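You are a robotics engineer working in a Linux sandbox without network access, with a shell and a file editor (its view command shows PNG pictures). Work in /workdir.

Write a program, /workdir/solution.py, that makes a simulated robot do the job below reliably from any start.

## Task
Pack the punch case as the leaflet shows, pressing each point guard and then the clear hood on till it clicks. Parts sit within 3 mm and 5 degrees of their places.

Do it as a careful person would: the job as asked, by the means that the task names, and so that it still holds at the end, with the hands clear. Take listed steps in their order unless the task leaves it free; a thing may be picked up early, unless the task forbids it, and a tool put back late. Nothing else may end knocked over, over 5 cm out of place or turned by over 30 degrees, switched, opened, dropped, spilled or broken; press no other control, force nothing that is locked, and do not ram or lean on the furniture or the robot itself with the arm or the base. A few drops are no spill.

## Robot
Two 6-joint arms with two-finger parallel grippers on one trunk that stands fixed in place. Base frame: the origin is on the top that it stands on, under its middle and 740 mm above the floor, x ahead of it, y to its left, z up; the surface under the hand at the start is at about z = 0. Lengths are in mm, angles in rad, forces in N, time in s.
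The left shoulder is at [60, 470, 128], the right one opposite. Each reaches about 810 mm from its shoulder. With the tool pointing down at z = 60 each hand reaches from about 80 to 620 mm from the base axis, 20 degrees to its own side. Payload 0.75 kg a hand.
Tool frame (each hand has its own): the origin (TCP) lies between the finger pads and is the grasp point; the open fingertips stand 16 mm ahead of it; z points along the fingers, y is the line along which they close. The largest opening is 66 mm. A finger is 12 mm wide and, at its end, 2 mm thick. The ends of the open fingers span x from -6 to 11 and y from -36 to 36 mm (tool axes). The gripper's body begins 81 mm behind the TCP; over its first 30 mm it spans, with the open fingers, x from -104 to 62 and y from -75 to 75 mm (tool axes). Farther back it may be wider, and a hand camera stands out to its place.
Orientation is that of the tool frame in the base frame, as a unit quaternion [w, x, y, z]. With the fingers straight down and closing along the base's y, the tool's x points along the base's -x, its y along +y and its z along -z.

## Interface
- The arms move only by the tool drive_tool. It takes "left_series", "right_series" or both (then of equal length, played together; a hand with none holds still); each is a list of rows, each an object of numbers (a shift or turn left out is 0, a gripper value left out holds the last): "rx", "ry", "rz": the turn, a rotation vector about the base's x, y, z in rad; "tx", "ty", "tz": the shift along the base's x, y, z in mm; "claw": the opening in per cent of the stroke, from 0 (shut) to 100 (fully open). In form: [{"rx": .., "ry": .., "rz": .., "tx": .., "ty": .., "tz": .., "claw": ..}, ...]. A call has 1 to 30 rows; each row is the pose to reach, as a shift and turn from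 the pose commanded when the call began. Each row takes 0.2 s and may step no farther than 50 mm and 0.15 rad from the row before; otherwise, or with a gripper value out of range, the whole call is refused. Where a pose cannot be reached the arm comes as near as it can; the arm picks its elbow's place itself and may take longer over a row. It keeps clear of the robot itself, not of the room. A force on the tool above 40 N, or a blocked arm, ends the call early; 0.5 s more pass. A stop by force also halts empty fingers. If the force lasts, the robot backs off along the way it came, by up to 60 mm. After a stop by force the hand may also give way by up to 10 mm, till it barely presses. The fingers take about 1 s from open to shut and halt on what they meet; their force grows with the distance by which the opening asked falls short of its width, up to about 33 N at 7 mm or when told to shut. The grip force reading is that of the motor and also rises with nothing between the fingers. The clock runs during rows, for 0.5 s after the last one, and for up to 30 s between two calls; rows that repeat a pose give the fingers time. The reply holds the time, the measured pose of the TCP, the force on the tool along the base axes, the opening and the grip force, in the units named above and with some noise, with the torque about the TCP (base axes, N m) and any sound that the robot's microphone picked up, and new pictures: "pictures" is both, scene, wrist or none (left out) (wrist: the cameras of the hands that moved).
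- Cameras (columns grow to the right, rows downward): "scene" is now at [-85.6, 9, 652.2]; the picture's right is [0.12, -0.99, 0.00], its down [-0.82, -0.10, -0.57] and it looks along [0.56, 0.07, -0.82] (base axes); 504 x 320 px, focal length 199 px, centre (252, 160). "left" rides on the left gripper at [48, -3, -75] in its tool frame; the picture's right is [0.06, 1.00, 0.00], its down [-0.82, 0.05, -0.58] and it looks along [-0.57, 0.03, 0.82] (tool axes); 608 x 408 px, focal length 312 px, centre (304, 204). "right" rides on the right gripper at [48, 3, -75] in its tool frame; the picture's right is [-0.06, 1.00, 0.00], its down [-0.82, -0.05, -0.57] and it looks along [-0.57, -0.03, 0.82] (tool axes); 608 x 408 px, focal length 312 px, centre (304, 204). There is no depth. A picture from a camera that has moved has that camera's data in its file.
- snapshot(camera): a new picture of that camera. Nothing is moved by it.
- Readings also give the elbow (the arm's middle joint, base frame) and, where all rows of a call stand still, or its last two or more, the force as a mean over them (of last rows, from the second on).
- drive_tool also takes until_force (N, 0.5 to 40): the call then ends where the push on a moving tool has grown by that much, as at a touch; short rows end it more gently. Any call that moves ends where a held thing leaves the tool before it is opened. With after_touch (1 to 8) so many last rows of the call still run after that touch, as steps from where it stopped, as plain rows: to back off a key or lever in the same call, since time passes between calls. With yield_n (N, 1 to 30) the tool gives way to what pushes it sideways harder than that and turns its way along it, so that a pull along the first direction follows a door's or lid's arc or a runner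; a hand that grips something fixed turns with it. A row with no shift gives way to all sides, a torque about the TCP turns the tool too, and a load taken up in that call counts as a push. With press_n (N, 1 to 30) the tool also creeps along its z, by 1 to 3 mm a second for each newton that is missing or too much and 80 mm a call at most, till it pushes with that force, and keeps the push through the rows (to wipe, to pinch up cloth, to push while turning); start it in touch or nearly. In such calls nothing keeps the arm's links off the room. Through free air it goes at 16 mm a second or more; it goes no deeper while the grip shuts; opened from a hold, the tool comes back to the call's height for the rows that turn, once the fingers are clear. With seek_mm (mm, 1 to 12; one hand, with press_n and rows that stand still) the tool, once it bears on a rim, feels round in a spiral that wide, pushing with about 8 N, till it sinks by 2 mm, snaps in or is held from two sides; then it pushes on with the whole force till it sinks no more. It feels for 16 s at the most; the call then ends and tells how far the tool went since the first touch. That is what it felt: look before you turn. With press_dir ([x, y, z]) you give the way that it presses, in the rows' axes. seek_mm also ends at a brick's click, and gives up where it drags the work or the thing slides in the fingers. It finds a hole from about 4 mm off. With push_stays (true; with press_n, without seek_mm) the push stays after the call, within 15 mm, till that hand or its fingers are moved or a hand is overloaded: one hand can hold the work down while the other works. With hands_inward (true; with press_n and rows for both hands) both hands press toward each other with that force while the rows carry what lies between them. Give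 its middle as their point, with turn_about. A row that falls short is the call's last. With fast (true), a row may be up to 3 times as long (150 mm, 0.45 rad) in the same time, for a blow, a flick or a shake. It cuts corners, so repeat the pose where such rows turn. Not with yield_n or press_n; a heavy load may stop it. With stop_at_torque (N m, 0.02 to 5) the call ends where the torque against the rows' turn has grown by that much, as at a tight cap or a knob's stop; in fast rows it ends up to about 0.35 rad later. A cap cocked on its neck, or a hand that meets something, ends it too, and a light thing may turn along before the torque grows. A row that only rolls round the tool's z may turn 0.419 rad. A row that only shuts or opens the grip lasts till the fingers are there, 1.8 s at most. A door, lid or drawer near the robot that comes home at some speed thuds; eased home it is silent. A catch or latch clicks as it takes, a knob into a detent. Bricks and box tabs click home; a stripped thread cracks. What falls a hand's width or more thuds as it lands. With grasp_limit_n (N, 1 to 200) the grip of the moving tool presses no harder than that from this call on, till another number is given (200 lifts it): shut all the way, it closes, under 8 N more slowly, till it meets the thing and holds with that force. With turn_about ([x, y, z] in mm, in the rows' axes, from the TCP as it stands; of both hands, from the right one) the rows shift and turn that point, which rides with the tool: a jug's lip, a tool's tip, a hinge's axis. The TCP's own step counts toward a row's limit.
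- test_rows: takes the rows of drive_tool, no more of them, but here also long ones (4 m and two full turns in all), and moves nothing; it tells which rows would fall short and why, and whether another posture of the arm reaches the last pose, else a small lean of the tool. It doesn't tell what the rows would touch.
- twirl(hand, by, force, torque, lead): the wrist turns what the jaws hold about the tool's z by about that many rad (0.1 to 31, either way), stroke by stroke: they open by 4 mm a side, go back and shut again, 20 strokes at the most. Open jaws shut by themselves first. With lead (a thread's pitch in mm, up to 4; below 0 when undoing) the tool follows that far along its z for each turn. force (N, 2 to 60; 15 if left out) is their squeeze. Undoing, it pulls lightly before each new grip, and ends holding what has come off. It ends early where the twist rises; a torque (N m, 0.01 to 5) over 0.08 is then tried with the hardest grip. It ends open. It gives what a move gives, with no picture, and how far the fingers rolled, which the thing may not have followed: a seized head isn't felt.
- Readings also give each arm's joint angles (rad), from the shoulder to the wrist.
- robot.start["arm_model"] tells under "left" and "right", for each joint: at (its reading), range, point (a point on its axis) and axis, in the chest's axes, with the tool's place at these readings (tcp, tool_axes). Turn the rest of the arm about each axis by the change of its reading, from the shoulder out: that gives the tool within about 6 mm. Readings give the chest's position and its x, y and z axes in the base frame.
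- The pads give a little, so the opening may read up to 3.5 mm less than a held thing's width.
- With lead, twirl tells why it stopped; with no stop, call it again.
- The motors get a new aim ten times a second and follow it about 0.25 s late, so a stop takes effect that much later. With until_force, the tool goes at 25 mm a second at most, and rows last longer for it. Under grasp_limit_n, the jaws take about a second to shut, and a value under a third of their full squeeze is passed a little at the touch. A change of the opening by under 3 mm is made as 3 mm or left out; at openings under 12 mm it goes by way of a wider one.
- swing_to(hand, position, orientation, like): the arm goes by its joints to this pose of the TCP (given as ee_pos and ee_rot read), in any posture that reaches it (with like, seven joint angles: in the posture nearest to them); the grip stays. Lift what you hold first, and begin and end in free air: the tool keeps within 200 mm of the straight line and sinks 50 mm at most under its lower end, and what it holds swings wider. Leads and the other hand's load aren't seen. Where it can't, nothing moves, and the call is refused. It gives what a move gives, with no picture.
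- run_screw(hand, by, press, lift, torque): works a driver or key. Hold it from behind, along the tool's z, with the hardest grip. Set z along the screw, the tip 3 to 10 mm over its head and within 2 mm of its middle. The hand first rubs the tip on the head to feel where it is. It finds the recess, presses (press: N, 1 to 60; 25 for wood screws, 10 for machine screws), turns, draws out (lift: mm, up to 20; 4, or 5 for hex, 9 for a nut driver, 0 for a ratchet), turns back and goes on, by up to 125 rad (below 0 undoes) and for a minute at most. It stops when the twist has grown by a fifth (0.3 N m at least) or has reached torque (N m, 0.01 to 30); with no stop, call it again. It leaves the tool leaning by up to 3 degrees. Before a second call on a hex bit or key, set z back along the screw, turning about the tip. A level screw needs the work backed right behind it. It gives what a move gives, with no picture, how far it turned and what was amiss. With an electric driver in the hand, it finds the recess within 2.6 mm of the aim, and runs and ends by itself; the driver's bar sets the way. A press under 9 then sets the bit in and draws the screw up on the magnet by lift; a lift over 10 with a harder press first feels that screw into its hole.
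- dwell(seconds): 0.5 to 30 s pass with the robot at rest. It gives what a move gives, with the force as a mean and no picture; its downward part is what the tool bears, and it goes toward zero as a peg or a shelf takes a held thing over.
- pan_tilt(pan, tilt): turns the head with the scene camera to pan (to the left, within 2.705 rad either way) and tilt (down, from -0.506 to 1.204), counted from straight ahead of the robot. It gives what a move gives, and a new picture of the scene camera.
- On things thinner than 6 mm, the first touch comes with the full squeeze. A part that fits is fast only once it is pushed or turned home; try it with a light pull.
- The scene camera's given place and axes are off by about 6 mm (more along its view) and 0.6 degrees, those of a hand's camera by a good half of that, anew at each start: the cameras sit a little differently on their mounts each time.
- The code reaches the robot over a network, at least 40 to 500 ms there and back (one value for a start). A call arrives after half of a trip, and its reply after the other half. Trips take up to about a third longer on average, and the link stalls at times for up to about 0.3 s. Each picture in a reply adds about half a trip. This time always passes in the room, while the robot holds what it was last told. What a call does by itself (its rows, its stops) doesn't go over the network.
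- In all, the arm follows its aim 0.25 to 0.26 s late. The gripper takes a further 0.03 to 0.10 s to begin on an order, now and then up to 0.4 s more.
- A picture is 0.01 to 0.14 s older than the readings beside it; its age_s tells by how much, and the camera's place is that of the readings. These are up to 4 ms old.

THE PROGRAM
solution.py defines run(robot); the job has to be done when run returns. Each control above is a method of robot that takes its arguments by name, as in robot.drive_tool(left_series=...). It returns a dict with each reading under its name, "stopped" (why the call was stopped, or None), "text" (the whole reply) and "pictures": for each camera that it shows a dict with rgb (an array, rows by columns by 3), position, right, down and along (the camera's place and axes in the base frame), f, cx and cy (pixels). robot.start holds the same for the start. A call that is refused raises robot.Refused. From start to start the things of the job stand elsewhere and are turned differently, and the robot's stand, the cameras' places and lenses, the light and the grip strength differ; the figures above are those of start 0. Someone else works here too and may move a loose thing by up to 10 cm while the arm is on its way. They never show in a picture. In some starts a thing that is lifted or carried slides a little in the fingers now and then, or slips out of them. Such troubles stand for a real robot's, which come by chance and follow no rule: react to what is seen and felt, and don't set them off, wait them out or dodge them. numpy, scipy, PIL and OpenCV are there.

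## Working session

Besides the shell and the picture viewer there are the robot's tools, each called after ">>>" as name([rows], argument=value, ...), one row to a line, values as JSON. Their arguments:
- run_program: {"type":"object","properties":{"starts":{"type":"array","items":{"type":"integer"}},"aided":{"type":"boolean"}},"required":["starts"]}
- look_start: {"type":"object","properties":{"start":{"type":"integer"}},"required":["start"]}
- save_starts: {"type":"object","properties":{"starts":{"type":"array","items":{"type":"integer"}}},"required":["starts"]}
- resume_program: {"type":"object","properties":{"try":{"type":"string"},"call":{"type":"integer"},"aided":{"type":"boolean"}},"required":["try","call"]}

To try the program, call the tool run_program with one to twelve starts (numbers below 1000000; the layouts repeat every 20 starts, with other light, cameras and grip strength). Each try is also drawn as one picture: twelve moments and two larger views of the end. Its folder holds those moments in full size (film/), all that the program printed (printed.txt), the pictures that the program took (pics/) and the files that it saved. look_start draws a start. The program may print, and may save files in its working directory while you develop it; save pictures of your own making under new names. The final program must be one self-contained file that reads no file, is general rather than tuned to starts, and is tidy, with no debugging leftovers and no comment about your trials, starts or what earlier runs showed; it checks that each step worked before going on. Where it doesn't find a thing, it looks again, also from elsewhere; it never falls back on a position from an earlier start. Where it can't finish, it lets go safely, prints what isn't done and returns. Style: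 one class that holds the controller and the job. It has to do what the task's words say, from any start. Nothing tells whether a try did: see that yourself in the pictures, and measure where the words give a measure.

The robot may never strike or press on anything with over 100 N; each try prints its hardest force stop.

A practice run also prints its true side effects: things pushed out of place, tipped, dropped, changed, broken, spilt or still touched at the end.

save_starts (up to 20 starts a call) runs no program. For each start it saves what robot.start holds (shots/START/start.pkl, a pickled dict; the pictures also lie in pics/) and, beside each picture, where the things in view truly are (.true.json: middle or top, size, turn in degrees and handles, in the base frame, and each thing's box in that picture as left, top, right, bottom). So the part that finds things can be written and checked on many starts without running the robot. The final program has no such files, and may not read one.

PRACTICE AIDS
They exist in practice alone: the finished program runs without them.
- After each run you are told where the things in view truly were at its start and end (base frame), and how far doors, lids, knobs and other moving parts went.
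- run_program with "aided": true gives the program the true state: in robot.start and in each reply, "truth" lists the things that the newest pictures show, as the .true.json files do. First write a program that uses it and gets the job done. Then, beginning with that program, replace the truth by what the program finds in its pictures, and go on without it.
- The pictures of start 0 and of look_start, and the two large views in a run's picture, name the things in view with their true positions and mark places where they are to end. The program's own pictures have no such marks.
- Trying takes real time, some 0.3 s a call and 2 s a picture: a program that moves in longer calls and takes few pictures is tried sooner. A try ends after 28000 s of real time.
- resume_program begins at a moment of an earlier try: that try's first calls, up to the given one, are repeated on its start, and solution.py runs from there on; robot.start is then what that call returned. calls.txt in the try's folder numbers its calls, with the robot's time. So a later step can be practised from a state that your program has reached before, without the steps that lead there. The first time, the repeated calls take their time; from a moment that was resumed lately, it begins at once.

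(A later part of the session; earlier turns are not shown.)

```bash
cd /workdir && cat src/c_view.py src/d_room.py src/e_parts.py
```

```text
# ---------------------------------------------------------------- pictures

def project(view, points):
    local = (np.asarray(points, float) - view.at) @ view.axes
    return local[..., :2] / np.maximum(local[..., 2:], 1e-3) * view.f + view.centre


def depth(view, points):
    return (np.asarray(points, float) - view.at) @ view.axes[:, 2]


def ray(view, pixel):
    flat = (np.asarray(pixel, float) - view.centre) / view.f
    return np.concatenate([flat, np.ones(flat.shape[:-1] + (1,))], -1) @ view.axes.T


def on_level(view, pixel, z):
    way = ray(view, pixel)
    return view.at + way * (z - view.at[2]) / np.minimum(way[..., 2:], -1e-3)


def sample(image, pixels):
    """The image's values at pixels of any shape."""
    flat = np.asarray(pixels, np.float32).reshape(-1, 2)
    rows = -(-len(flat) // 1024)
    if rows == 0:
        return np.zeros(pixels.shape[:-1] + image.shape[2:], image.dtype)
    grid = np.zeros((rows * 1024, 2), np.float32)
    grid[:len(flat)] = np.clip(flat, -9, 9999)
    out = cv2.remap(image, grid.reshape(rows, 1024, 2), None, cv2.INTER_LINEAR)
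    return out.reshape((-1,) + image.shape[2:])[:len(flat)].reshape(pixels.shape[:-1] + image.shape[2:])


def in_sight(view, pixels):
    """True where pixels lie in the picture and not behind the hand's own fingers."""
    return sample(view.clear, pixels) > 250


def visible(view, points, blockers=()):
    """True where the picture shows these points, as far as the robot and the blockers go."""
    seen = in_sight(view, project(view, points)) & (depth(view, points) > 20)
    for solid in (*view.blockers, *blockers):
        seen &= ~hides(solid, view.at, points)
    return seen


def new_view(picture):
    rgb = cv2.GaussianBlur(picture["rgb"].astype(np.float32) / 255, (0, 0), 0.7)
    clear = np.pad(np.full(np.subtract(rgb.shape[:2], 2), 255, np.uint8), 1)
    return Bag(rgb=rgb, clear=clear, blockers=[], f=picture["f"], at=np.array(picture["position"], float),
               centre=np.array([picture["cx"], picture["cy"]]) - 0.5,
               axes=Rotation.from_matrix(np.c_[picture["right"], picture["down"], picture["along"]]).as_matrix())


def finger_mask(arm, opening):
    """The part of a hand's picture that its own fingers leave clear."""
    lens = Bag(at=arm.lens_at + arm.fit[15:18], axes=arm.lens_axes @ turn(arm.fit[12:15]),
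               f=arm.lens.f, centre=arm.lens.centre)
    fingers = np.zeros_like(arm.lens.clear)
    for side in (-1, 1):
        corners = np.array([[(x, side * (opening / 2 + y), z) for x in (x0, x1) for y in (inner, outer)]
                            for z, x0, x1, inner, outer in FINGER])
        for pair in zip(corners, corners[1:]):
            cv2.fillConvexPoly(fingers, cv2.convexHull(np.int32(project(lens, np.vstack(pair)))), 255)
    size = 2 * int(4 + 6 * np.sqrt(arm.spread.diagonal()[15:].max())) + 1
    return arm.lens.clear & ~cv2.dilate(fingers, cv2.getStructuringElement(cv2.MORPH_ELLIPSE, (size, size)))


def normals_in(view, points, tangents):
    """Pixels of points on edges, and the unit normals of those edges in the picture."""
    pixels = project(view, points)
    way = unit(project(view, points + 0.1 * tangents) - pixels)
    return pixels, np.stack([way[:, 1], -way[:, 0]], 1)


def peaks(response, offsets):
    """For each row the place and height of its highest peak; height 0 if it is at an end."""
    rows, k = np.arange(len(response)), response[:, 1:-1].argmax(1) + 1
    a, b, c = response[rows, k - 1], response[rows, k], response[rows, k + 1]
    fine = np.clip(0.5 * (a - c) / np.minimum(a - 2 * b + c, -1e-9), -0.5, 0.5)
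    return offsets[k] + fine * (offsets[1] - offsets[0]), np.where((b >= a) & (b >= c), b, 0)


# ---------------------------------------------------------------- the board and the foot

BOARD_TOP, FOOT_TOP = 12.0, 42.0
HOLES = np.array([[0.0, 87.0 - 29.0 * k, FOOT_TOP] for k in range(7)])
RING_RADII, RING_WIDTH = (9.6, 9.6, 11.1, 11.1, 12.6, 12.6, 13.6), 2.8
RING, CREAM, BLUE = range(3)


def fixed_edges():
    """Points on the rings, and on the edges of stops, rack and board with the brighter side to the left.

    The outward direction is that of the upright face under an edge; zero where there is none.
    """
    rows = []
    for hole, radius in zip(HOLES, RING_RADII):
        for a in np.arange(30) * np.pi / 15:
            rows.append([*(hole + radius * heading(a)), *heading(a + np.pi / 2), 0, 0, 0, RING])

    def rectangle(x0, x1, y0, y1, z, kind, counts):
        corners = np.array([(x0, y0, z), (x1, y0, z), (x1, y1, z), (x0, y1, z)], float)
        for a, b, count in zip(corners, np.roll(corners, -1, 0), counts):
            for t in (np.arange(count) + 0.5) / max(count, 1):
                rows.append([*(a + (b - a) * t), *unit(b - a), *cross(unit(b - a), UP), kind])

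    rectangle(-109.72, 149.72, -289.72, 289.72, 11.0, BLUE, (26, 58, 26, 58))
    rectangle(-44.1, 44.1, 138.8, 271.2, 21.45, CREAM, (12, 20, 12, 20))
    rectangle(-37.5, 37.5, -66, 66, 16.45, CREAM, (0, 16, 0, 16))
    rectangle(-17, 17, -118.45, 118.45, 16.45, CREAM, (5, 0, 5, 0))
    rows = np.array(rows)
    return rows[:, :3], rows[:, 3:6], rows[:, 6:9], rows[:, 9].astype(int)


FIXED_EDGES = fixed_edges()


def edge_shades(rgb):
    """Three shades in which rings, cream and the blue board are brighter than what is round them."""
    r, g, b = np.moveaxis(rgb, -1, 0)
    return np.stack([np.maximum(np.maximum(r, g), b), r, 2 * (b - r) / (r + g + b + 0.15)], -1)


def edges_in(view, margin=0):
    points, tangents, outward, kinds = FIXED_EDGES
    face_shows = ((view.at - points) * outward).sum(1) > 0
    pixels = project(view, points)
    keep = (depth(view, points) > 25) & (np.abs(pixels - view.centre) < view.centre + margin).all(1)
    for solid in view.blockers:
        keep &= ~hides(solid, view.at, points)
    return points[keep], tangents[keep], kinds[keep], face_shows[keep]


def rough_turn(view, reach):
    """Turns the camera, by up to reach, to where the fixed edges meet most of the picture's."""
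    points, tangents, kinds, _ = edges_in(view, 30)
    points = points + (kinds == RING)[:, None] * cross(tangents, UP) * RING_WIDTH / 2
    normals = normals_in(view, points, tangents)[1]
    shades = edge_shades(view.rgb)
    soft = cv2.GaussianBlur(shades, (0, 0), 3.0 * view.f / 312)
    soft[..., RING] = cv2.GaussianBlur(shades[..., RING], (0, 0), 1.5 * view.f / 312)
    slopes = np.stack([cv2.Sobel(soft, -1, 1, 0), cv2.Sobel(soft, -1, 0, 1)], -1) * (view.clear > 250)[..., None, None]
    steps = np.arange(-reach, reach + 1e-6, 0.5 * DEG)
    turns = np.array([(a, b, c) for a in steps for b in steps for c in steps[len(steps) // 2 % 2::2]])
    tries = view.axes @ Rotation.from_rotvec(turns).as_matrix()
    scores = []
    for some in np.array_split(tries, len(tries) // 500 + 1):
        local = (points - view.at) @ some
        pixels = np.rint(local[..., :2] / local[..., 2:] * view.f + view.centre).astype(int)
        inside = ((pixels >= 0) & (pixels < view.clear.shape[::-1])).all(-1)
        pixels *= inside[..., None]
        meets = (slopes[pixels[..., 1], pixels[..., 0], kinds] * normals).sum(-1) * inside
        scores.append(np.clip(meets, -0.25, 0.25).sum(1))
    view.axes = tries[np.concatenate(scores).argmax()]


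def locate_camera(view, spread, reaches):
    """Fits the view's pose to the fixed edges, given the covariance of its turn and place.

    Returns the information that the picture holds on the pose, its pull away from the fitted
    pose, and the counts of edge points that agree and that were looked for.
    """
    at0, axes0, prior = view.at, view.axes, np.linalg.inv(spread)
    info, pull, agree, sought = np.zeros((6, 6)), np.zeros(6), 0, 0
    for reach in reaches:
        points, tangents, kinds, face_shows = edges_in(view)
        keep = ~face_shows | (reach > 3)
        points, tangents, kinds = points[keep], tangents[keep], kinds[keep]
        pixels, normals = normals_in(view, points, tangents)
        offsets = np.arange(-reach - 1, reach + 1.01, 0.5)
        lines = pixels[:, None] + normals[:, None] * offsets[:, None]
        seen = in_sight(view, lines).all(1)
        if seen.sum() < 8:
            break
        ring = kinds == RING
        rim = project(view, points + cross(tangents, UP) * RING_WIDTH / 2) - pixels
        rim = (ring * np.maximum(np.abs((rim * normals).sum(1)), 1.3))[:, None, None] * normals[:, None]
        rise, fall = (edge_shades(sample(view.rgb, lines + way * rim))[np.arange(len(kinds)), :, kinds] for way in (-1, 1))
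        shades = rise - ring[:, None] * fall
        shift, height = peaks(shades[:, 2:] - shades[:, :-2], offsets[1:-1])
        good = seen & (height > 0.02)
        points, normals, found = points[good], normals[good], (pixels + normals * shift[:, None])[good]
        for _ in range(3):
            miss = ((found - project(view, points)) * normals).sum(1)
            arm, z = points - view.at, depth(view, points)[:, None]
            flat = (project(view, points) - view.centre) / view.f
            grad = view.f / z * (np.c_[normals, -(normals * flat).sum(1)] @ view.axes.T)
            slope = np.c_[cross(grad, arm), -grad]
            weight = 1 / (1 + (miss / (0.25 * reach)) ** 2) / max(1.0, 0.5 * reach) ** 2
            info, pull = slope.T * weight @ slope, slope.T * weight @ miss
            away = np.r_[turn_of(view.axes @ axes0.T), view.at - at0]
            step = np.linalg.solve(info + prior, pull - prior @ away)
            view.axes, view.at = turn(step[:3]) @ view.axes, view.at + step[3:]
            pull = pull - info @ step
        agree, sought = int((np.abs(miss) < 0.8).sum()), int(seen.sum())
    return info, pull, agree, sought


def locate_world(view):
    """The world frame in the base frame, from a picture of the scene camera; None if not found."""
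    x, y = np.arange(-160, 700, 4.0), np.arange(-600, 600, 4.0)
    points = np.stack(grid(x, y, [BOARD_TOP]), -1).reshape(len(x), len(y), 3)
    blue = np.clip(edge_shades(sample(view.rgb, project(view, points)))[..., BLUE] / 0.2, -1, 1)
    u, v = np.arange(-240, 241, 4.0), np.arange(-360, 361, 4.0)
    around = np.stack(grid(u, v, [BOARD_TOP + 2]), -1).reshape(len(u), len(v), 3)
    best = (0.25, None, None)
    for yaw in np.arange(-30, 31, 1.5) * DEG:
        local = around @ rot_z(yaw)
        outside = gap_to(BOARD, local - 3 * UP)
        covered = np.minimum(gap_to(RACK, local), gap_to(BLOCK, local)) < 2
        pattern = np.where((outside < 0) & ~covered, 1.0, -1.0) * ((np.abs(outside) < 30) | covered)
        pattern[(gap_to(BOARD, local * [1, 1, 0] + 6 * UP) < 0) & (pattern == 0)] = 0.3
        match = cv2.matchTemplate(blue, pattern.astype(np.float32), cv2.TM_CCORR) / np.abs(pattern).sum()
        i, j = np.unravel_index(match.argmax(), match.shape)
        best = max(best, (match[i, j], np.array([x[i] - u[0], y[j] - v[0], 0]), yaw), key=lambda row: row[0])
    _, origin, yaw = best
    if origin is None:
        return None
    seen = Bag(**{**vars(view), "at": (view.at - origin) @ rot_z(yaw), "axes": rot_z(-yaw) @ view.axes})
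    spread = np.diag(np.r_[0.6 * DEG, 0.6 * DEG, 2 * DEG, 15, 15, 8] ** 2)
    agree, sought = locate_camera(seen, spread, (5, 4, 3, 2, 1.5))[2:]
    if agree < 60:
        return None
    to_base = view.axes @ seen.axes.T
    origin = view.at - to_base @ seen.at
    return Bag(origin=origin * [1, 1, 0], axes=rot_z(np.arctan2(to_base[1, 0], to_base[0, 0])))


PICTURE_JITTER = np.diag(np.r_[[0.0006] * 3, [0.15] * 3] ** 2)


def sight_of(arm, view):
    """Locates a hand's picture in the world. Returns what that tells of the arm, or None."""
    slope = camera_slope(arm, view.q)
    spread = slope @ arm.spread @ slope.T + PICTURE_JITTER
    doubt = np.sqrt(np.trace(spread[:3, :3]) + np.trace(spread[3:, 3:]) / 250 ** 2)
    at, axes = true_camera(arm, view.q)
    rough, found = doubt > 0.8 * DEG, []
    for shift in [(0, 0, 0), (1, 1, 0), (-1, 1, 0), (-1, -1, 0), (1, -1, 0)][:5 if rough else 1]:
        view.at, view.axes = at + shift * np.sqrt(spread.diagonal()[3:]), axes
        if rough:
            rough_turn(view, np.ceil(min(3 * doubt, 8 * DEG) / DEG) * DEG)
        reaches = (12, 10, 8, 6, 4, 3, 2, 1.5)[0 if rough else 3 if doubt > 0.3 * DEG else 5:]
        found.append((*locate_camera(view, spread, reaches), view.at, view.axes))
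        if found[-1][2] > 0.92 * found[-1][3]:
            break
    info, pull, agree, sought, view.at, view.axes = max(found, key=lambda result: result[2])
    view.agreement = (agree, sought)
    if agree < (120 if rough else 20) or agree < (0.72 if rough else 0.55) * sought:
        view.at, view.axes = at, axes
        return None
    soften = np.linalg.inv(np.eye(6) + info @ PICTURE_JITTER)
    return Bag(q=view.q, slope=slope, info=soften @ info, pull=soften @ pull, at=view.at, axes=view.axes)


def recalibrate(arm):
    """Fits the arm's calibration to all its located pictures; those that disagree count less."""
    q, slopes, infos, pulls, places, axes = (np.array([getattr(sight, name) for sight in arm.sights])
                                             for name in ("q", "slope", "info", "pull", "at", "axes"))
    for attempt in range(4):
        at, fitted = true_camera(arm, q)
        miss = np.c_[turn_of(axes @ back(fitted)), places - at]
        weights = 1 / (1 + (attempt > 0) * (apply(infos, miss) * miss).sum(1) / 30)
        arm.spread = np.linalg.inv(np.diag(CALIBRATION_SPREAD ** -2.0)
                                   + np.tensordot(weights, back(slopes) @ infos @ slopes, 1))
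        pull = weights @ apply(back(slopes), pulls + apply(infos, miss))
        arm.fit = arm.fit + arm.spread @ (pull - arm.fit / CALIBRATION_SPREAD ** 2)


# ---------------------------------------------------------------- what the arms may hit

def box(centre, half, axes=np.eye(3)):
    return Bag(centre=np.array(centre, float), half=np.array(half, float), axes=axes)


def rod(start, end, radius):
    start, end = np.array(start, float), np.array(end, float)
    return box((start + end) / 2, [radius, norm(end - start) / 2], frame_of(unit(end - start)))


def gap_to(solid, points):
    """Distance of points from a box or a rod; negative inside."""
    local = np.abs((points - solid.centre) @ solid.axes)
    if len(solid.half) == 2:
        local = np.stack([np.hypot(local[..., 0], local[..., 1]), local[..., 2]], -1)
    out = local - solid.half
    return norm(np.maximum(out, 0)) + np.minimum(out.max(-1), 0)


def hides(solid, eye, points):
    """True where the solid stands between the eye and the points."""
    half = solid.half if len(solid.half) == 3 else solid.half[[0, 0, 1]] * [0.9, 0.9, 1]
    start, way = (eye - solid.centre) @ solid.axes, (points - eye) @ solid.axes + 1e-9
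    near, far = (-np.sign(way) * half - start) / way, (np.sign(way) * half - start) / way
    return np.maximum(near.max(-1), 0) < np.minimum(far.min(-1), 1 - 1.5 / norm(way))


BOARD = box([20, 0, 6], [130, 290, 6])
RACK = box([0, 205, 17], [44, 66, 5])
BLOCK = box([0, 0, 27], [21.5, 102.5, 15])
FIXTURES = [BOARD, RACK, BLOCK, box([0, 0, 16], [29, 110, 4]),
            box([0, 0, 14], [37.5, 67, 2.5]), box([0, 0, 14], [17.5, 118.5, 2.5])]


def leaflet_solid(edge, yaw, half_width):
    """The leaflet's easel, which leans back from the middle of its lower edge."""
    axes = rot_z(yaw) @ rot_y(30 * DEG)
    return box(edge + axes @ [20, 0, 153], [20, half_width, 156], axes)


def robot_stand(world):
    """The camera's mast and the arms' feet."""
    rods = [([0, 0, 0], [0, 0, 110], 50), ([0, 0, 110], [-85, 0, 650], 36)]
    for x, y, _ in map(shoulder, HANDS):
        rods += [([x, y, 0], [x, y, 22], 105), ([x, y, 0], [x, y, 170], 66)]
    return [rod((a - world.origin) @ world.axes, (b - world.origin) @ world.axes, r) for a, b, r in rods]


# Sections of a finger in tool axes: z, its span in x, and its span in y beyond the pad's face.
FINGER = np.array([[15, -1, 9, 0, 2], [8, -3, 10, 0.5, 5], [0, -6, 11, 1.3, 8], [-10, -10, 13, 2.5, 13],
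                   [-20, -14, 15, 4, 18], [-31, -18, 18, 5, 22], [-43, -23, 25, 6, 26],
                   [-54, -26, 28, 7, 28], [-66, -20, 20, 7, 29]])
# Balls (x, y, z, radius) that cover the rail, the camera, the bracket and the wrist.
GRIPPER = np.array([[x, y, -86, 17] for x in (-9, 9) for y in (-64, -38, -13, 13, 38, 64)]
                   + [[50, 0, -82, 14], [30, 0, -88, 9], [-28, 0, -100, 20], [-58, 0, -128, 22]]
                   + [[-92, y, z, 24] for y in (-8, 8) for z in (-116, -136)]
                   + [[-5, 0, -118, 30], [0, 0, -160, 36], [0, 0, -200, 42]], float)


def finger_balls(opening):
    z, x0, x1, inner, outer = FINGER.T
    radius, y = (outer - inner) / 2, (opening + inner + outer) / 2
    return np.vstack([np.c_[x, side * y, z, radius] for side in (-1, 1)
                      for x in (x0 + 0.7 * radius, (x0 + x1) / 2, x1 - 0.7 * radius)])


def arm_balls(pose, tool_balls):
    """Centres and radii of the balls on the tool and along the forearm."""
    on_tool = pose.tcp[..., None, :] + tool_balls[:, :3] @ back(pose.axes)
    steps = np.linspace(0, 0.85, 6)[:, None]
    on_forearm = pose.elbow[..., None, :] + steps * (pose.wrist - pose.elbow)[..., None, :]
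    return np.concatenate([on_tool, on_forearm], -2), np.r_[tool_balls[:, 3], 50, [38] * 5]


def arm_solids(pose, opening):
    """The whole arm as a few boxes and rods."""
    blocks = [([2, 0, -5], [13, opening / 2 + 13, 21]), ([1, 0, -50], [27, opening / 2 + 29, 26]),
              ([0, 0, -86], [22, 78, 13]), ([40, 0, -83], [22, 9, 10]), ([-57, 0, -126], [58, 25, 31])]
    solids = [box(pose.tcp + pose.axes @ at, half, pose.axes) for at, half in blocks]
    beyond = 35 * unit(pose.wrist - pose.elbow)
    return solids + [rod(pose.tcp - 98 * pose.axes[:, 2], pose.wrist, 36),
                     rod(pose.elbow - beyond, pose.wrist + beyond, 42), rod(pose.shoulder, pose.elbow, 55)]


def clearance(pose, tool_balls, solids, enough=40.0):
    """For each pose the arm's least distance from the table, the solids and its own forearm."""
    centres, radii = arm_balls(pose, tool_balls)
    least = np.minimum((centres[..., 2] - radii).min(-1), enough)
    for solid in solids:
        near = gap_to(solid, pose.tcp - 70 * pose.axes[..., 2]) < 200 + enough
        near |= (gap_to(solid, centres[..., -6:, :]) < 90 + enough).any(-1)
        if near.any():
            least[near] = np.minimum(least[near], (gap_to(solid, centres[near]) - radii).min(-1))
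    forearm = unit(pose.elbow - pose.wrist)[..., None, :]
    lumps = pose.tcp[..., None, :] + GRIPPER[:-3, :3] @ back(pose.axes) - pose.wrist[..., None, :]
    off_forearm = norm(lumps - forearm * np.maximum((lumps * forearm).sum(-1, keepdims=True), 0))
    own = (off_forearm - GRIPPER[:-3, 3] - 30).min(-1)
    return np.where(own < 0, np.minimum(least, own), least)


def solids_of(thing):
    return []
```

```bash
cd /workdir && cat src/m_motion.py src/n_look.py build.sh dev/harness.py dev/off.py dev/ov.py dev/x_survey.py dev/t7.py dev/t8.py
```

```text
# ---------------------------------------------------------------- the controller and the job

PARKED = np.array([0.5, -0.83, 2.0, 0.0, 1.9, 0.0])


class Stuck(Exception):
    """The step in hand cannot go on as planned."""


class Packer:
    """Drives both arms, keeps track of what lies where, and packs the case."""

    def __init__(self, robot):
        self.robot = robot
        self.random = np.random.default_rng(0)
        self.world = Bag(origin=np.zeros(3), axes=np.eye(3))
        self.arms = [self.new_arm(hand) for hand in HANDS]
        self.leaflet = leaflet_solid(np.array([165.0, 0, 0]), 0.0, 320)
        self.parts, self.hood, self.views, self.clicks = [], None, [], 0

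    def new_arm(self, hand):
        start = self.robot.start
        q, lens = read_joints(hand, start), new_view(start["pictures"][hand])
        a = forward(hand, q)
        return Bag(hand=hand, world=self.world, q=q, aim=q, aim_known=False, sag=np.zeros(6), way=np.zeros(6),
                   friction=FRICTION.copy(), opening=start[hand + "_opening"], held=None,
                   lens=lens, lens_at=(lens.at - a.tcp) @ a.axes, lens_axes=a.axes.T @ lens.axes,
                   fit=np.zeros(18), spread=np.diag(CALIBRATION_SPREAD ** 2), sights=[])

    def other(self, arm):
        return self.arms[arm is self.arms[0]]

    # ------------------------------------------------------------ moving

    def note(self, reply):
        """Takes in the readings of a reply."""
        for arm in self.arms:
            arm.q, arm.opening = read_joints(arm.hand, reply), reply[arm.hand + "_opening"]
        self.reply = reply

    def drive(self, aims, opening=None, pictures=None):
        """Plays rows of joint aims, given as (arm, rows) pairs. False if the call was stopped."""
        done, count = 0, len(aims[0][1])
        while done < count:
            series, size = {}, 30
            for arm, rows in aims:
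                now, then = forward(arm.hand, arm.aim), forward(arm.hand, rows[done:done + 30])
                series[arm.hand] = np.c_[then.tcp - now.tcp, turn_of(then.axes @ now.axes.T)]
                size = min(size, np.r_[norm(series[arm.hand][:, 3:]) > 2.0, True].argmax())
            options = {"pictures": pictures} if pictures and done + size == count else {}
            claw = {} if opening is None else {"claw": float(np.clip(100 * opening / STROKE, 0, 100))}
            for hand, rows in series.items():
                options[hand + "_series"] = [dict(zip(("tx", "ty", "tz", "rx", "ry", "rz"), row), **claw)
                                             for row in rows[:size].tolist()]
            self.note(self.robot.drive_tool(**options))
            done += size
            for arm, rows in aims:
                arm.aim = arm.q if self.reply["stopped"] else rows[done - 1]
                arm.aim_known &= not self.reply["stopped"]
            if self.reply["stopped"]:
                return False
        return True

    def leads(self, arm, path):
        """Aims that lead each joint along the path against its friction, then let it rest."""
        steps, way = np.diff(np.vstack([arm.q, path]), axis=0), np.zeros((len(path) + 1, 6))
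        for i, step in enumerate(steps):
            way[i + 1] = np.where(np.abs(step) > 2e-5, np.sign(step), way[i])
        path = np.vstack([arm.q, path, [path[-1]] * 3])
        lead = np.vstack([way[1], way[1:], way[-1], way[-1], np.zeros(6)]) * arm.friction
        return path + droop(arm.hand, path) + arm.sag + lead, way[-1]

    def follow(self, arm, path, free=True, **options):
        """Takes the joints along a path. In free air the miss at its end teaches the next move."""
        path = np.atleast_2d(path)
        (aims, way), far = self.leads(arm, path), np.abs(path[-1] - arm.q).max() > 0.15
        if not self.drive([(arm, aims)], **options):
            raise Stuck(self.reply["stopped"])
        if free:
            miss = np.clip(path[-1] - arm.q, -0.02, 0.02)
            arm.sag = np.clip(arm.sag + (0.8 if far else 0.6) * miss, -0.04, 0.04)
            turned = (way * arm.way < 0) & (not far)
            arm.friction = np.clip(arm.friction + 0.2 * miss * way * turned, 0.6 * FRICTION, 1.6 * FRICTION)
        arm.way = np.where(way != 0, way, arm.way)

    def grip(self, arm, opening, **options):
        """Moves the fingers alone."""
        if not self.drive([(arm, np.array([arm.aim] * 3))], opening, **options):
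            raise Stuck(self.reply["stopped"])

    def straight(self, arm, tcp, axes, step=6.0, start=None):
        """Joint rows that take the tool on a straight line."""
        now = true_arm(arm, arm.q if start is None else start)
        twist = turn_of(axes @ now.axes.T)
        count = int(max(norm(tcp - now.tcp) / step, norm(twist) / (0.01 * step))) + 1
        share = np.arange(1, count + 1)[:, None] / count
        return joints_for(arm, now.tcp + (tcp - now.tcp) * share, turn(twist * share) @ now.axes)

    def slide(self, arm, tcp, axes, step=6.0, **options):
        path = self.straight(arm, tcp, axes, step)
        if joint_room(path).min() < -0.08 or np.abs(np.diff(np.vstack([arm.q, path]), axis=0)).max() > 0.3:
            raise Stuck("out of reach")
        self.follow(arm, path, **options)

    def settle(self, arm, tcp, axes, point=np.zeros(3), level=0.5, height=1.0, tilt=1.2 * DEG, tries=8):
        """Nudges a point that rides with the tool to where it would be in this pose of the tool."""
        weight = 1 / np.array([level, level, height, tilt, tilt, tilt])
        for attempt in range(tries + 1):
            now = true_arm(arm, arm.q)
            lever = now.axes @ point
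            miss = np.r_[tcp + axes @ point - now.tcp - lever, turn_of(axes @ now.axes.T)] * weight
            worst = max(norm(miss[:2]), abs(miss[2]), norm(miss[3:]))
            if worst < 1 + 0.08 * attempt or attempt == tries:
                return worst
            shift, twist = np.split(jacobian(arm.hand, arm.q + arm.fit[:6]).T, 2, axis=1)
            shift, twist = shift @ self.world.axes, twist @ self.world.axes
            slope = np.c_[shift + cross(twist, lever), twist].T * weight[:, None]
            goal = arm.q + best_nudge(slope, miss, SCATTER)
            count = int(np.abs(goal - arm.q).max() / 0.02) + 1
            self.follow(arm, np.linspace(arm.q, goal, count + 1)[1:])

    # ------------------------------------------------------------ keeping clear

    def solids(self, arm, without=()):
        """All that this arm has to keep clear of."""
        other = self.other(arm)
        solids = FIXTURES + robot_stand(self.world) + [self.leaflet] + arm_solids(true_arm(other, other.q), other.opening)
        for thing in self.parts + [self.hood]:
            if thing and thing is not arm.held and not any(thing is skipped for skipped in without):
                solids = solids + solids_of(thing)
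        return solids

    def balls(self, arm, opening=None):
        """The balls that cover the hand and what it holds."""
        balls = [finger_balls(arm.opening if opening is None else opening), GRIPPER]
        return np.vstack(balls + ([held_balls(arm.held)] if arm.held else []))

    def room(self, arm, q, balls=None, solids=None):
        """The arm's clearance at each of these joint angles; far below zero where it can't go."""
        q = np.atleast_2d(q)
        least, able = np.full(len(q), -99.0), joint_room(q) > -0.08
        if able.any():
            least[able] = clearance(true_arm(arm, q[able]), self.balls(arm) if balls is None else balls,
                                    self.solids(arm) if solids is None else solids)
        return least

    def route(self, arm, goal, margin, opening=None):
        """Corners of a path in joint space that keeps the margin, except close to its ends."""
        balls, solids = self.balls(arm, max(arm.opening, opening or 0)), self.solids(arm)
        ends = np.array([arm.q, goal])
        tips, end_room = true_arm(arm, ends).tcp, self.room(arm, ends, balls, solids)

        def raised(q, height):
            return q - np.eye(6)[1] * height / max(norm((forward(arm.hand, q).tcp - shoulder(arm.hand))[:2]), 250)

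        def tucked(q):
            return np.r_[q[0], -0.5, 1.6, 0.5 * q[3], 1.5, q[5]]

        def shortfall(corners):
            path = np.vstack([np.linspace(a, b, int(np.abs(b - a).max() / 0.05) + 3)
                              for a, b in zip([arm.q] + corners, corners)])
            away = norm(true_arm(arm, path).tcp[:, None] - tips)
            need = np.minimum(margin, (np.minimum(end_room, margin) - 1.5 + 0.25 * away).min(1))
            return (need - self.room(arm, path, balls, solids)).max()

        vias = [[]] + [[raised(q, height) for q in some] for height in (45, 100, 170)
                       for some in ([arm.q], [goal], [arm.q, goal])]
        for height in (0, 60):
            vias += [[raised(arm.q, height), *some, raised(goal, height)]
                     for some in ([tucked((arm.q + goal) / 2)], [tucked(arm.q), tucked(goal)])]
        vias += [[raised(arm.q, 50), tucked((arm.q + goal) / 2) + self.random.normal(0, 0.4, 6), raised(goal, 50)]
                 for _ in range(25)]
        best = (0.5 * margin, None)
        for via in vias:
            best = min(best, (shortfall(via + [goal]), via + [goal]), key=lambda pair: pair[0])
            if best[0] <= 0:
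                break
        return best[1]

    def travel(self, arm, goal, margin=16.0, opening=None, pictures=None):
        """Goes to the joint angles round everything, sending the other arm home if it is in the way."""
        corners, other = self.route(arm, goal, margin, opening), self.other(arm)
        if corners is None and np.abs(other.q - PARKED).max() > 0.2 and goal is not PARKED:
            self.travel(other, PARKED)
            corners = self.route(arm, goal, margin, opening)
        if corners is None:
            raise Stuck("no way there")
        path = np.vstack([paced(arm.hand, a, b) for a, b in zip([arm.q] + corners, corners)])
        self.follow(arm, path, opening=opening, pictures=pictures if arm.aim_known else None)
        if not arm.aim_known:
            self.renew_aim(arm)
            self.follow(arm, goal, pictures=pictures)

    def renew_aim(self, arm):
        """Gives the arm an absolute aim, from which the rows of later calls count."""
        a = forward(arm.hand, arm.aim)
        x, y, z, w = Rotation.from_matrix(a.axes).as_quat().tolist()
        try:
            self.note(self.robot.swing_to(hand=arm.hand, position=a.tcp.tolist(), orientation=[w, x, y, z],
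                                          like=np.insert(arm.aim, 2, 0).tolist()))
            arm.aim_known, arm.sag = not self.reply["stopped"], np.zeros(6)
        except self.robot.Refused:
            pass

    def park(self, arm):
        if np.abs(arm.q - PARKED).max() > 0.1:
            self.travel(arm, PARKED)

    # ------------------------------------------------------------ looking

    def find_world(self):
        """Parks both arms and finds the board with the scene camera."""
        for arm in self.arms:
            self.follow(arm, paced(arm.hand, arm.q, PARKED), opening=STROKE)
            self.renew_aim(arm)
        for pan, tilt in ((0, 1.05), (0.25, 0.9), (-0.25, 0.9), (0, 1.2)):
            world = locate_world(new_view(self.robot.pan_tilt(pan=pan, tilt=tilt)["pictures"]["scene"]))
            if world:
                self.world.origin, self.world.axes = world.origin, world.axes
                return
        raise Stuck("the board is not to be seen")

    def view_from(self, arm):
        """The hand's picture in the last reply, located in the world."""
        view, other = new_view(self.reply["pictures"][arm.hand]), self.other(arm)
        view.arm, view.q, view.opening = arm, arm.q, arm.opening
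        view.clear = finger_mask(arm, arm.opening)
        view.blockers = robot_stand(self.world) + arm_solids(true_arm(other, other.q), other.opening)
        sight = sight_of(arm, view)
        view.located = sight is not None
        if sight:
            arm.sights.append(sight)
            recalibrate(arm)
        return view

    def picture(self, arm):
        self.grip(arm, None, pictures="wrist")
        return self.view_from(arm)

    def lookouts(self, arm, targets, distances, yaws, leans):
        """Joint angles and camera poses from which the hand's camera faces the targets."""
        axes = tool_axes(yaws, leans)
        at = targets - distances[:, None] * (axes @ [-0.4, 0, 0.92])
        q = joints_for(arm, at - axes @ arm.lens_at, axes)
        able = joint_room(q) > 0.05
        return q[able], at[able], axes[able] @ arm.lens_axes

    def survey(self, arm, count):
        """Takes pictures of the arm's side of the table, each from where it adds the most."""
        cells = np.stack(grid(np.arange(-280, 200, 30.0), np.arange(-440, 441, 30.0), [15.0]), -1)
        worth = np.where(gap_to(BOARD, cells) < 90, 1.0, 0.4) * (cells[:, 1] * SIDE[arm.hand] < 60)
        pick = self.random.uniform
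        targets = np.c_[pick(-170, 130, 900), -SIDE[arm.hand] * pick(-20, 330, 900), np.full(900, 15)]
        q, at, axes = self.lookouts(arm, targets, pick(250, 330, 900), pick(-np.pi, np.pi, 900), pick(-0.9, 0.45, 900))
        roomy = self.room(arm, q) > 38
        q, at, axes = q[roomy], at[roomy], axes[roomy]
        clear = finger_mask(arm, STROKE)
        lenses = [Bag(**{**vars(arm.lens), "at": a, "axes": b, "clear": clear}) for a, b in zip(at, axes)]

        def shown(view):
            return visible(view, cells) * np.clip((330 / norm(cells - view.at)) ** 3, 0, 1)

        shows = np.array([shown(lens) for lens in lenses])
        anchored = np.array([visible(lens, HOLES).sum() >= 5 and visible(lens, FIXED_EDGES[0]).sum() > 300 for lens in lenses])
        for _ in range(count):
            score = shows @ (worth * 0.45 ** sum((shown(view) for view in self.views), np.zeros(len(cells))))
            for view in self.views:
                score *= np.clip(norm(turn_of(axes @ view.axes.T)) / 0.9, 0.1 if view.arm is arm else 1, 1)
            score *= np.where(anchored | (len(arm.sights) >= 5), 1, 0.01) / (1 + 0.08 * np.abs(q - arm.q).max(1))
            self.travel(arm, q[score.argmax()], 30, STROKE, "wrist")
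            self.views.append(self.view_from(arm))
        if len(arm.sights) < 4:
            raise Stuck(f"the {arm.hand} hand's camera does not find the board")
        views = [view for view in self.views if view.arm is arm]
        for view in views:
            view.clear = finger_mask(arm, view.opening)
        if len(arm.sights) <= len(views):
            arm.sights = list(filter(None, (sight_of(arm, view) for view in views)))
            recalibrate(arm)

#!/bin/bash
# build.sh [experiment]: with an experiment, the development harness is added
cd /workdir
if [ -n "$1" ]; then cat src/[a-y]_*.py dev/harness.py dev/$1.py > solution.py; else cat src/*.py > solution.py; fi
python3 -m py_compile solution.py && wc -l solution.py

# ---- development harness
import pickle, time, traceback, builtins
np.set_printoptions(precision=2, suppress=True, linewidth=170)
class Tap:
    def __init__(s, robot):
        s._r = robot; s.start = robot.start; s.Refused = robot.Refused; s.log = [('start', {}, robot.start)]; s.n = 0
    def __getattr__(s, name):
        def call(**k):
            t = time.time(); r = getattr(s._r, name)(**k); s.n += 1
            e = {a: b for a, b in r.items() if a != 'pictures'}; e['_dt'] = time.time() - t
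            if name == 'pan_tilt': e['pictures'] = r['pictures']
            s.log.append((name, {}, e))
            if r.get('stopped'): say('STOPPED', r['stopped'])
            for a in r:
                if 'sound' in a or 'hear' in a: say('SOUND', a, r[a])
            return r
        return call
LOG = open('trace.txt', 'w'); TAP = [None]
def say(*a):
    builtins.print(TAP[0].n if TAP[0] else 0, *a, file=LOG, flush=True)
def slim(v):
    d = dict(vars(v)); d.pop('rgb', None); d.pop('clear', None); d.pop('shades', None); d['hand'] = d.pop('arm').hand; return Bag(**d)
class Dev(Packer):
    def __init__(s, robot):
        TAP[0] = Tap(robot); s.shots = []; s.marks = []
        super().__init__(TAP[0])
    def view_from(s, arm):
        v = super().view_from(arm); v.raw = s.reply['pictures'][arm.hand]['rgb']; v.n = s.robot.n
        v.fit = arm.fit.copy(); v.truth = s.reply.get('truth'); s.shots.append(v)
        at, ax = true_camera(arm, arm.q)
        say('view', len(s.shots) - 1, arm.hand, v.located, v.agreement, 'off %.2f deg' % np.degrees(norm(turn_of(v.axes @ ax.T))), v.at - at)
        return v
    def dump(s):
        arms = [Bag(**{k: x for k, x in vars(a).items() if k not in ('sights',)}) for a in s.arms]
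        pickle.dump(Bag(log=s.robot.log, shots=[slim(v) for v in s.shots], arms=arms, world=s.world, marks=s.marks), open('log.pkl', 'wb'))
def run(robot):
    p = Dev(robot); t = time.time(); c = time.process_time()
    try: experiment(p)
    except Exception: say(traceback.format_exc()); builtins.print(traceback.format_exc()[-400:])
    finally: p.dump(); say('real %.0f cpu %.0f' % (time.time() - t, time.process_time() - c))
import sys,glob,pickle,time
import numpy as np
from PIL import Image
np.set_printoptions(precision=2,suppress=True,linewidth=170)
for f in sorted(glob.glob('/workdir/src/[a-l]_*.py')): exec(compile(open(f).read(),f,'exec'))
exec(compile(''.join(open(f).read() for f in sorted(glob.glob('/workdir/src/[m-y]_*.py'))),'cls','exec'))
def load(run):
    d=sorted(glob.glob(f'/workdir/runs/{run}'))[-1];R=pickle.load(open(d+'/log.pkl','rb'));R.dir=d
    for v in R.shots:
        v.arm=R.arms[HANDS.index(v.hand)];v.rgb=cv2.GaussianBlur(v.raw.astype(np.float32)/255,(0,0),.7);v.clear=finger_mask(v.arm,v.opening)
    return R
from off import *
def draw(im,v,P,col=(255,0,255),closed=False,s=1,o=(0,0)):
    P=np.asarray(P,float)
    if closed:P=np.vstack([P,P[:1]])
    for a,b in zip(P[:-1],P[1:]):
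        Q=a+(b-a)*np.linspace(0,1,3)[:,None]
        if (depth(v,Q)<10).any():continue
        px=(project(v,Q)-o+.5)*s-.5
        if np.abs(px).max()<1e4:cv2.polylines(im,[np.rint(px*16).astype(np.int32)],False,col,1,cv2.LINE_AA,4)
def dots(im,px,col=(255,0,255),s=1,o=(0,0),r=1):
    for p in (np.asarray(px).reshape(-1,2)-o+.5)*s-.5:
        if np.abs(p).max()<1e4:cv2.circle(im,tuple(np.rint(p*16).astype(int).tolist()),int(r*16),col,-1,cv2.LINE_AA,4)
def circ(c,r,n=24):return np.array(c)+r*heading(np.arange(n+1)*2*np.pi/n)
def mont(ims,cols,f='/workdir/v/m.png'):
    ims=list(ims)
    while len(ims)%cols:ims.append(ims[0]*0)
    Image.fromarray(np.vstack([np.hstack(ims[i:i+cols]) for i in range(0,len(ims),cols)])).save(f)
def crop(v,p,half=40,s=3):
    c=np.rint(project(v,p)).astype(int);o=c-half
    im=np.pad(v.raw,((half*3,half*3),(half*3,half*3),(0,0)))
    o=np.clip(o,-3*half,np.array([608,408])+half)
    im=im[o[1]+3*half:o[1]+5*half,o[0]+3*half:o[0]+5*half]
    return cv2.resize(im,None,fx=s,fy=s,interpolation=cv2.INTER_CUBIC),o
def label(im,t):
    im=np.ascontiguousarray(im);cv2.putText(im,str(t),(3,13),0,.45,(0,0,0),3);cv2.putText(im,str(t),(3,13),0,.45,(255,255,255),1);return im
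def experiment(p):
    p.find_world(); say(p.world.origin, np.degrees(turn_of(p.world.axes)))
    for arm in p.arms:
        p.survey(arm, 9); say(arm.fit / np.r_[[DEG]*9,1,1,1,[DEG]*3,1,1,1]); p.park(arm)
from ov import *
def truth_of(R):
    n=int(R.dir.split('start')[-1])%20;T={}
    for name,k,r in R.log:
        for t in r.get('truth') or[]:T.setdefault((t['name'],tuple(np.round(np.array(t['centre'])/8))),t)
    import re
    txt=open('/workdir/truth.txt').read().split('--- ')[n+1].split('\n')[1:]
    L=list(T.values())
    for l in txt:
        m=re.match(r'\s+(.*?)\s+(\[.*?\]) (\[.*?\]) yaw (\S+) tilt (\S+)',l)
        if m:L.append(dict(name=m[1],centre=eval(m[2]),size=eval(m[3]),yaw=float(m[4]),tilt=float(m[5])))
    F=np.array([t['centre'] for t in L if t['name']=='case foot'][0])*[1,1,0];out=[]
    for t in L:
        c=np.array(t['centre'])-F
        if not any(o.name==t['name'] and norm(o.c-c)<6 for o in out):out.append(Bag(name=t['name'],c=c,yaw=t.get('yaw'),tilt=t.get('tilt')))
    return out
if __name__=='__main__':
  rows=[]
  for run in('011_start0','011_start3','011_start8','011_start11','011_start13','011_start18','011_start14','010_start15','010_start9'):
    R=load(run);T=truth_of(R);row=[]
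    for key in sys.argv[1:]:
      for t in [t for t in T if key in t.name][-1:]:
        V=sorted([v for v in R.shots if visible(v,t.c+np.array([[0,0,0],[0,0,20],[15,0,0],[-15,0,0],[0,15,0],[0,-15,0]])).all()],key=lambda v:norm(v.at-t.c))
        for v in (V+R.shots)[:4]:row.append(label(crop(v,t.c,38,2)[0][::-1,::-1],(run[9:],int(norm(v.at-t.c)),len(V))))
    rows+=row
  mont(rows,4*len(sys.argv[1:]))
from t7 import *
from plot import *
RUNS=[r.split('/')[-1] for r in sorted(glob.glob('/workdir/runs/01[01]_*'))]
G=np.stack(grid(np.r_[-100:-45:12,50:145:12],np.arange(-280,285,12.),[12.]),-1)
S={}
for run in RUNS:
    R=load(run);T=truth_of(R)
    for a in R.arms:
        V=[v for v in R.shots if v.arm is a];C=[]
        for v in V:
            c=sample(v.rgb,project(v,G))[visible(v,G)&(norm(G-v.at)<450)];c=c[c[:,2]>c[:,0]*1.35]
            if len(c)>40:C.append(np.median(c,0))
        C=np.array(C);m=np.median(C,0);print(run[9:],a.hand[0],(m*255).round(),'sd lum %.2f'%np.log(C[:,1]).std(),'sd chroma',np.log(C/C[:,1:2]).std(0)[[0,2]],end=' |' if a.hand=='left' else '\n')
        gain=np.array([.33,.44,.56])/m
        for v in V:
            def add(k,P):
                P=np.array(P,float).reshape(-1,3);ok=visible(v,P)&(norm(P-v.at)<420);S.setdefault(k,[]).extend(sample(v.rgb,project(v,P))[ok]*gain)
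            off=np.random.default_rng(0).uniform(-1,1,(6,3))
            for t in T:
                if 'guard' in t.name:add(t.name.split()[0],t.c+4*off)
                if 'order punch' in t.name and t.tilt==0:add('gold',t.c+[0,0,18]+off*[2,2,8])
                if 'canister' in t.name:add('can',t.c+off*[6,6,10])
            add('table',[[x,y,0] for x in(-150,-180,170) for y in(-250,-90,100,250)]);add('mat',[[x,-400,0] for x in(-30,0,30,60)]);add('rack',[[0,y,22] for y in(150,180,230,260)])
S={k:np.array(x)[::max(1,len(x)//700)] for k,x in S.items()};K=['red','green','table','gold','yellow','mat','can','rack']
f1=lambda c:((c[:,0]-c[:,1])/(c.max(1)+.05),(c[:,1]-c[:,2])/(c.max(1)+.05))
f2=lambda c:(c.max(1),(c[:,1]-c[:,2])/(c.max(1)+.05))
show([plot([f(S[k]) for k in K],str(K),800,560,False) for f in(f1,f2)],2)
```

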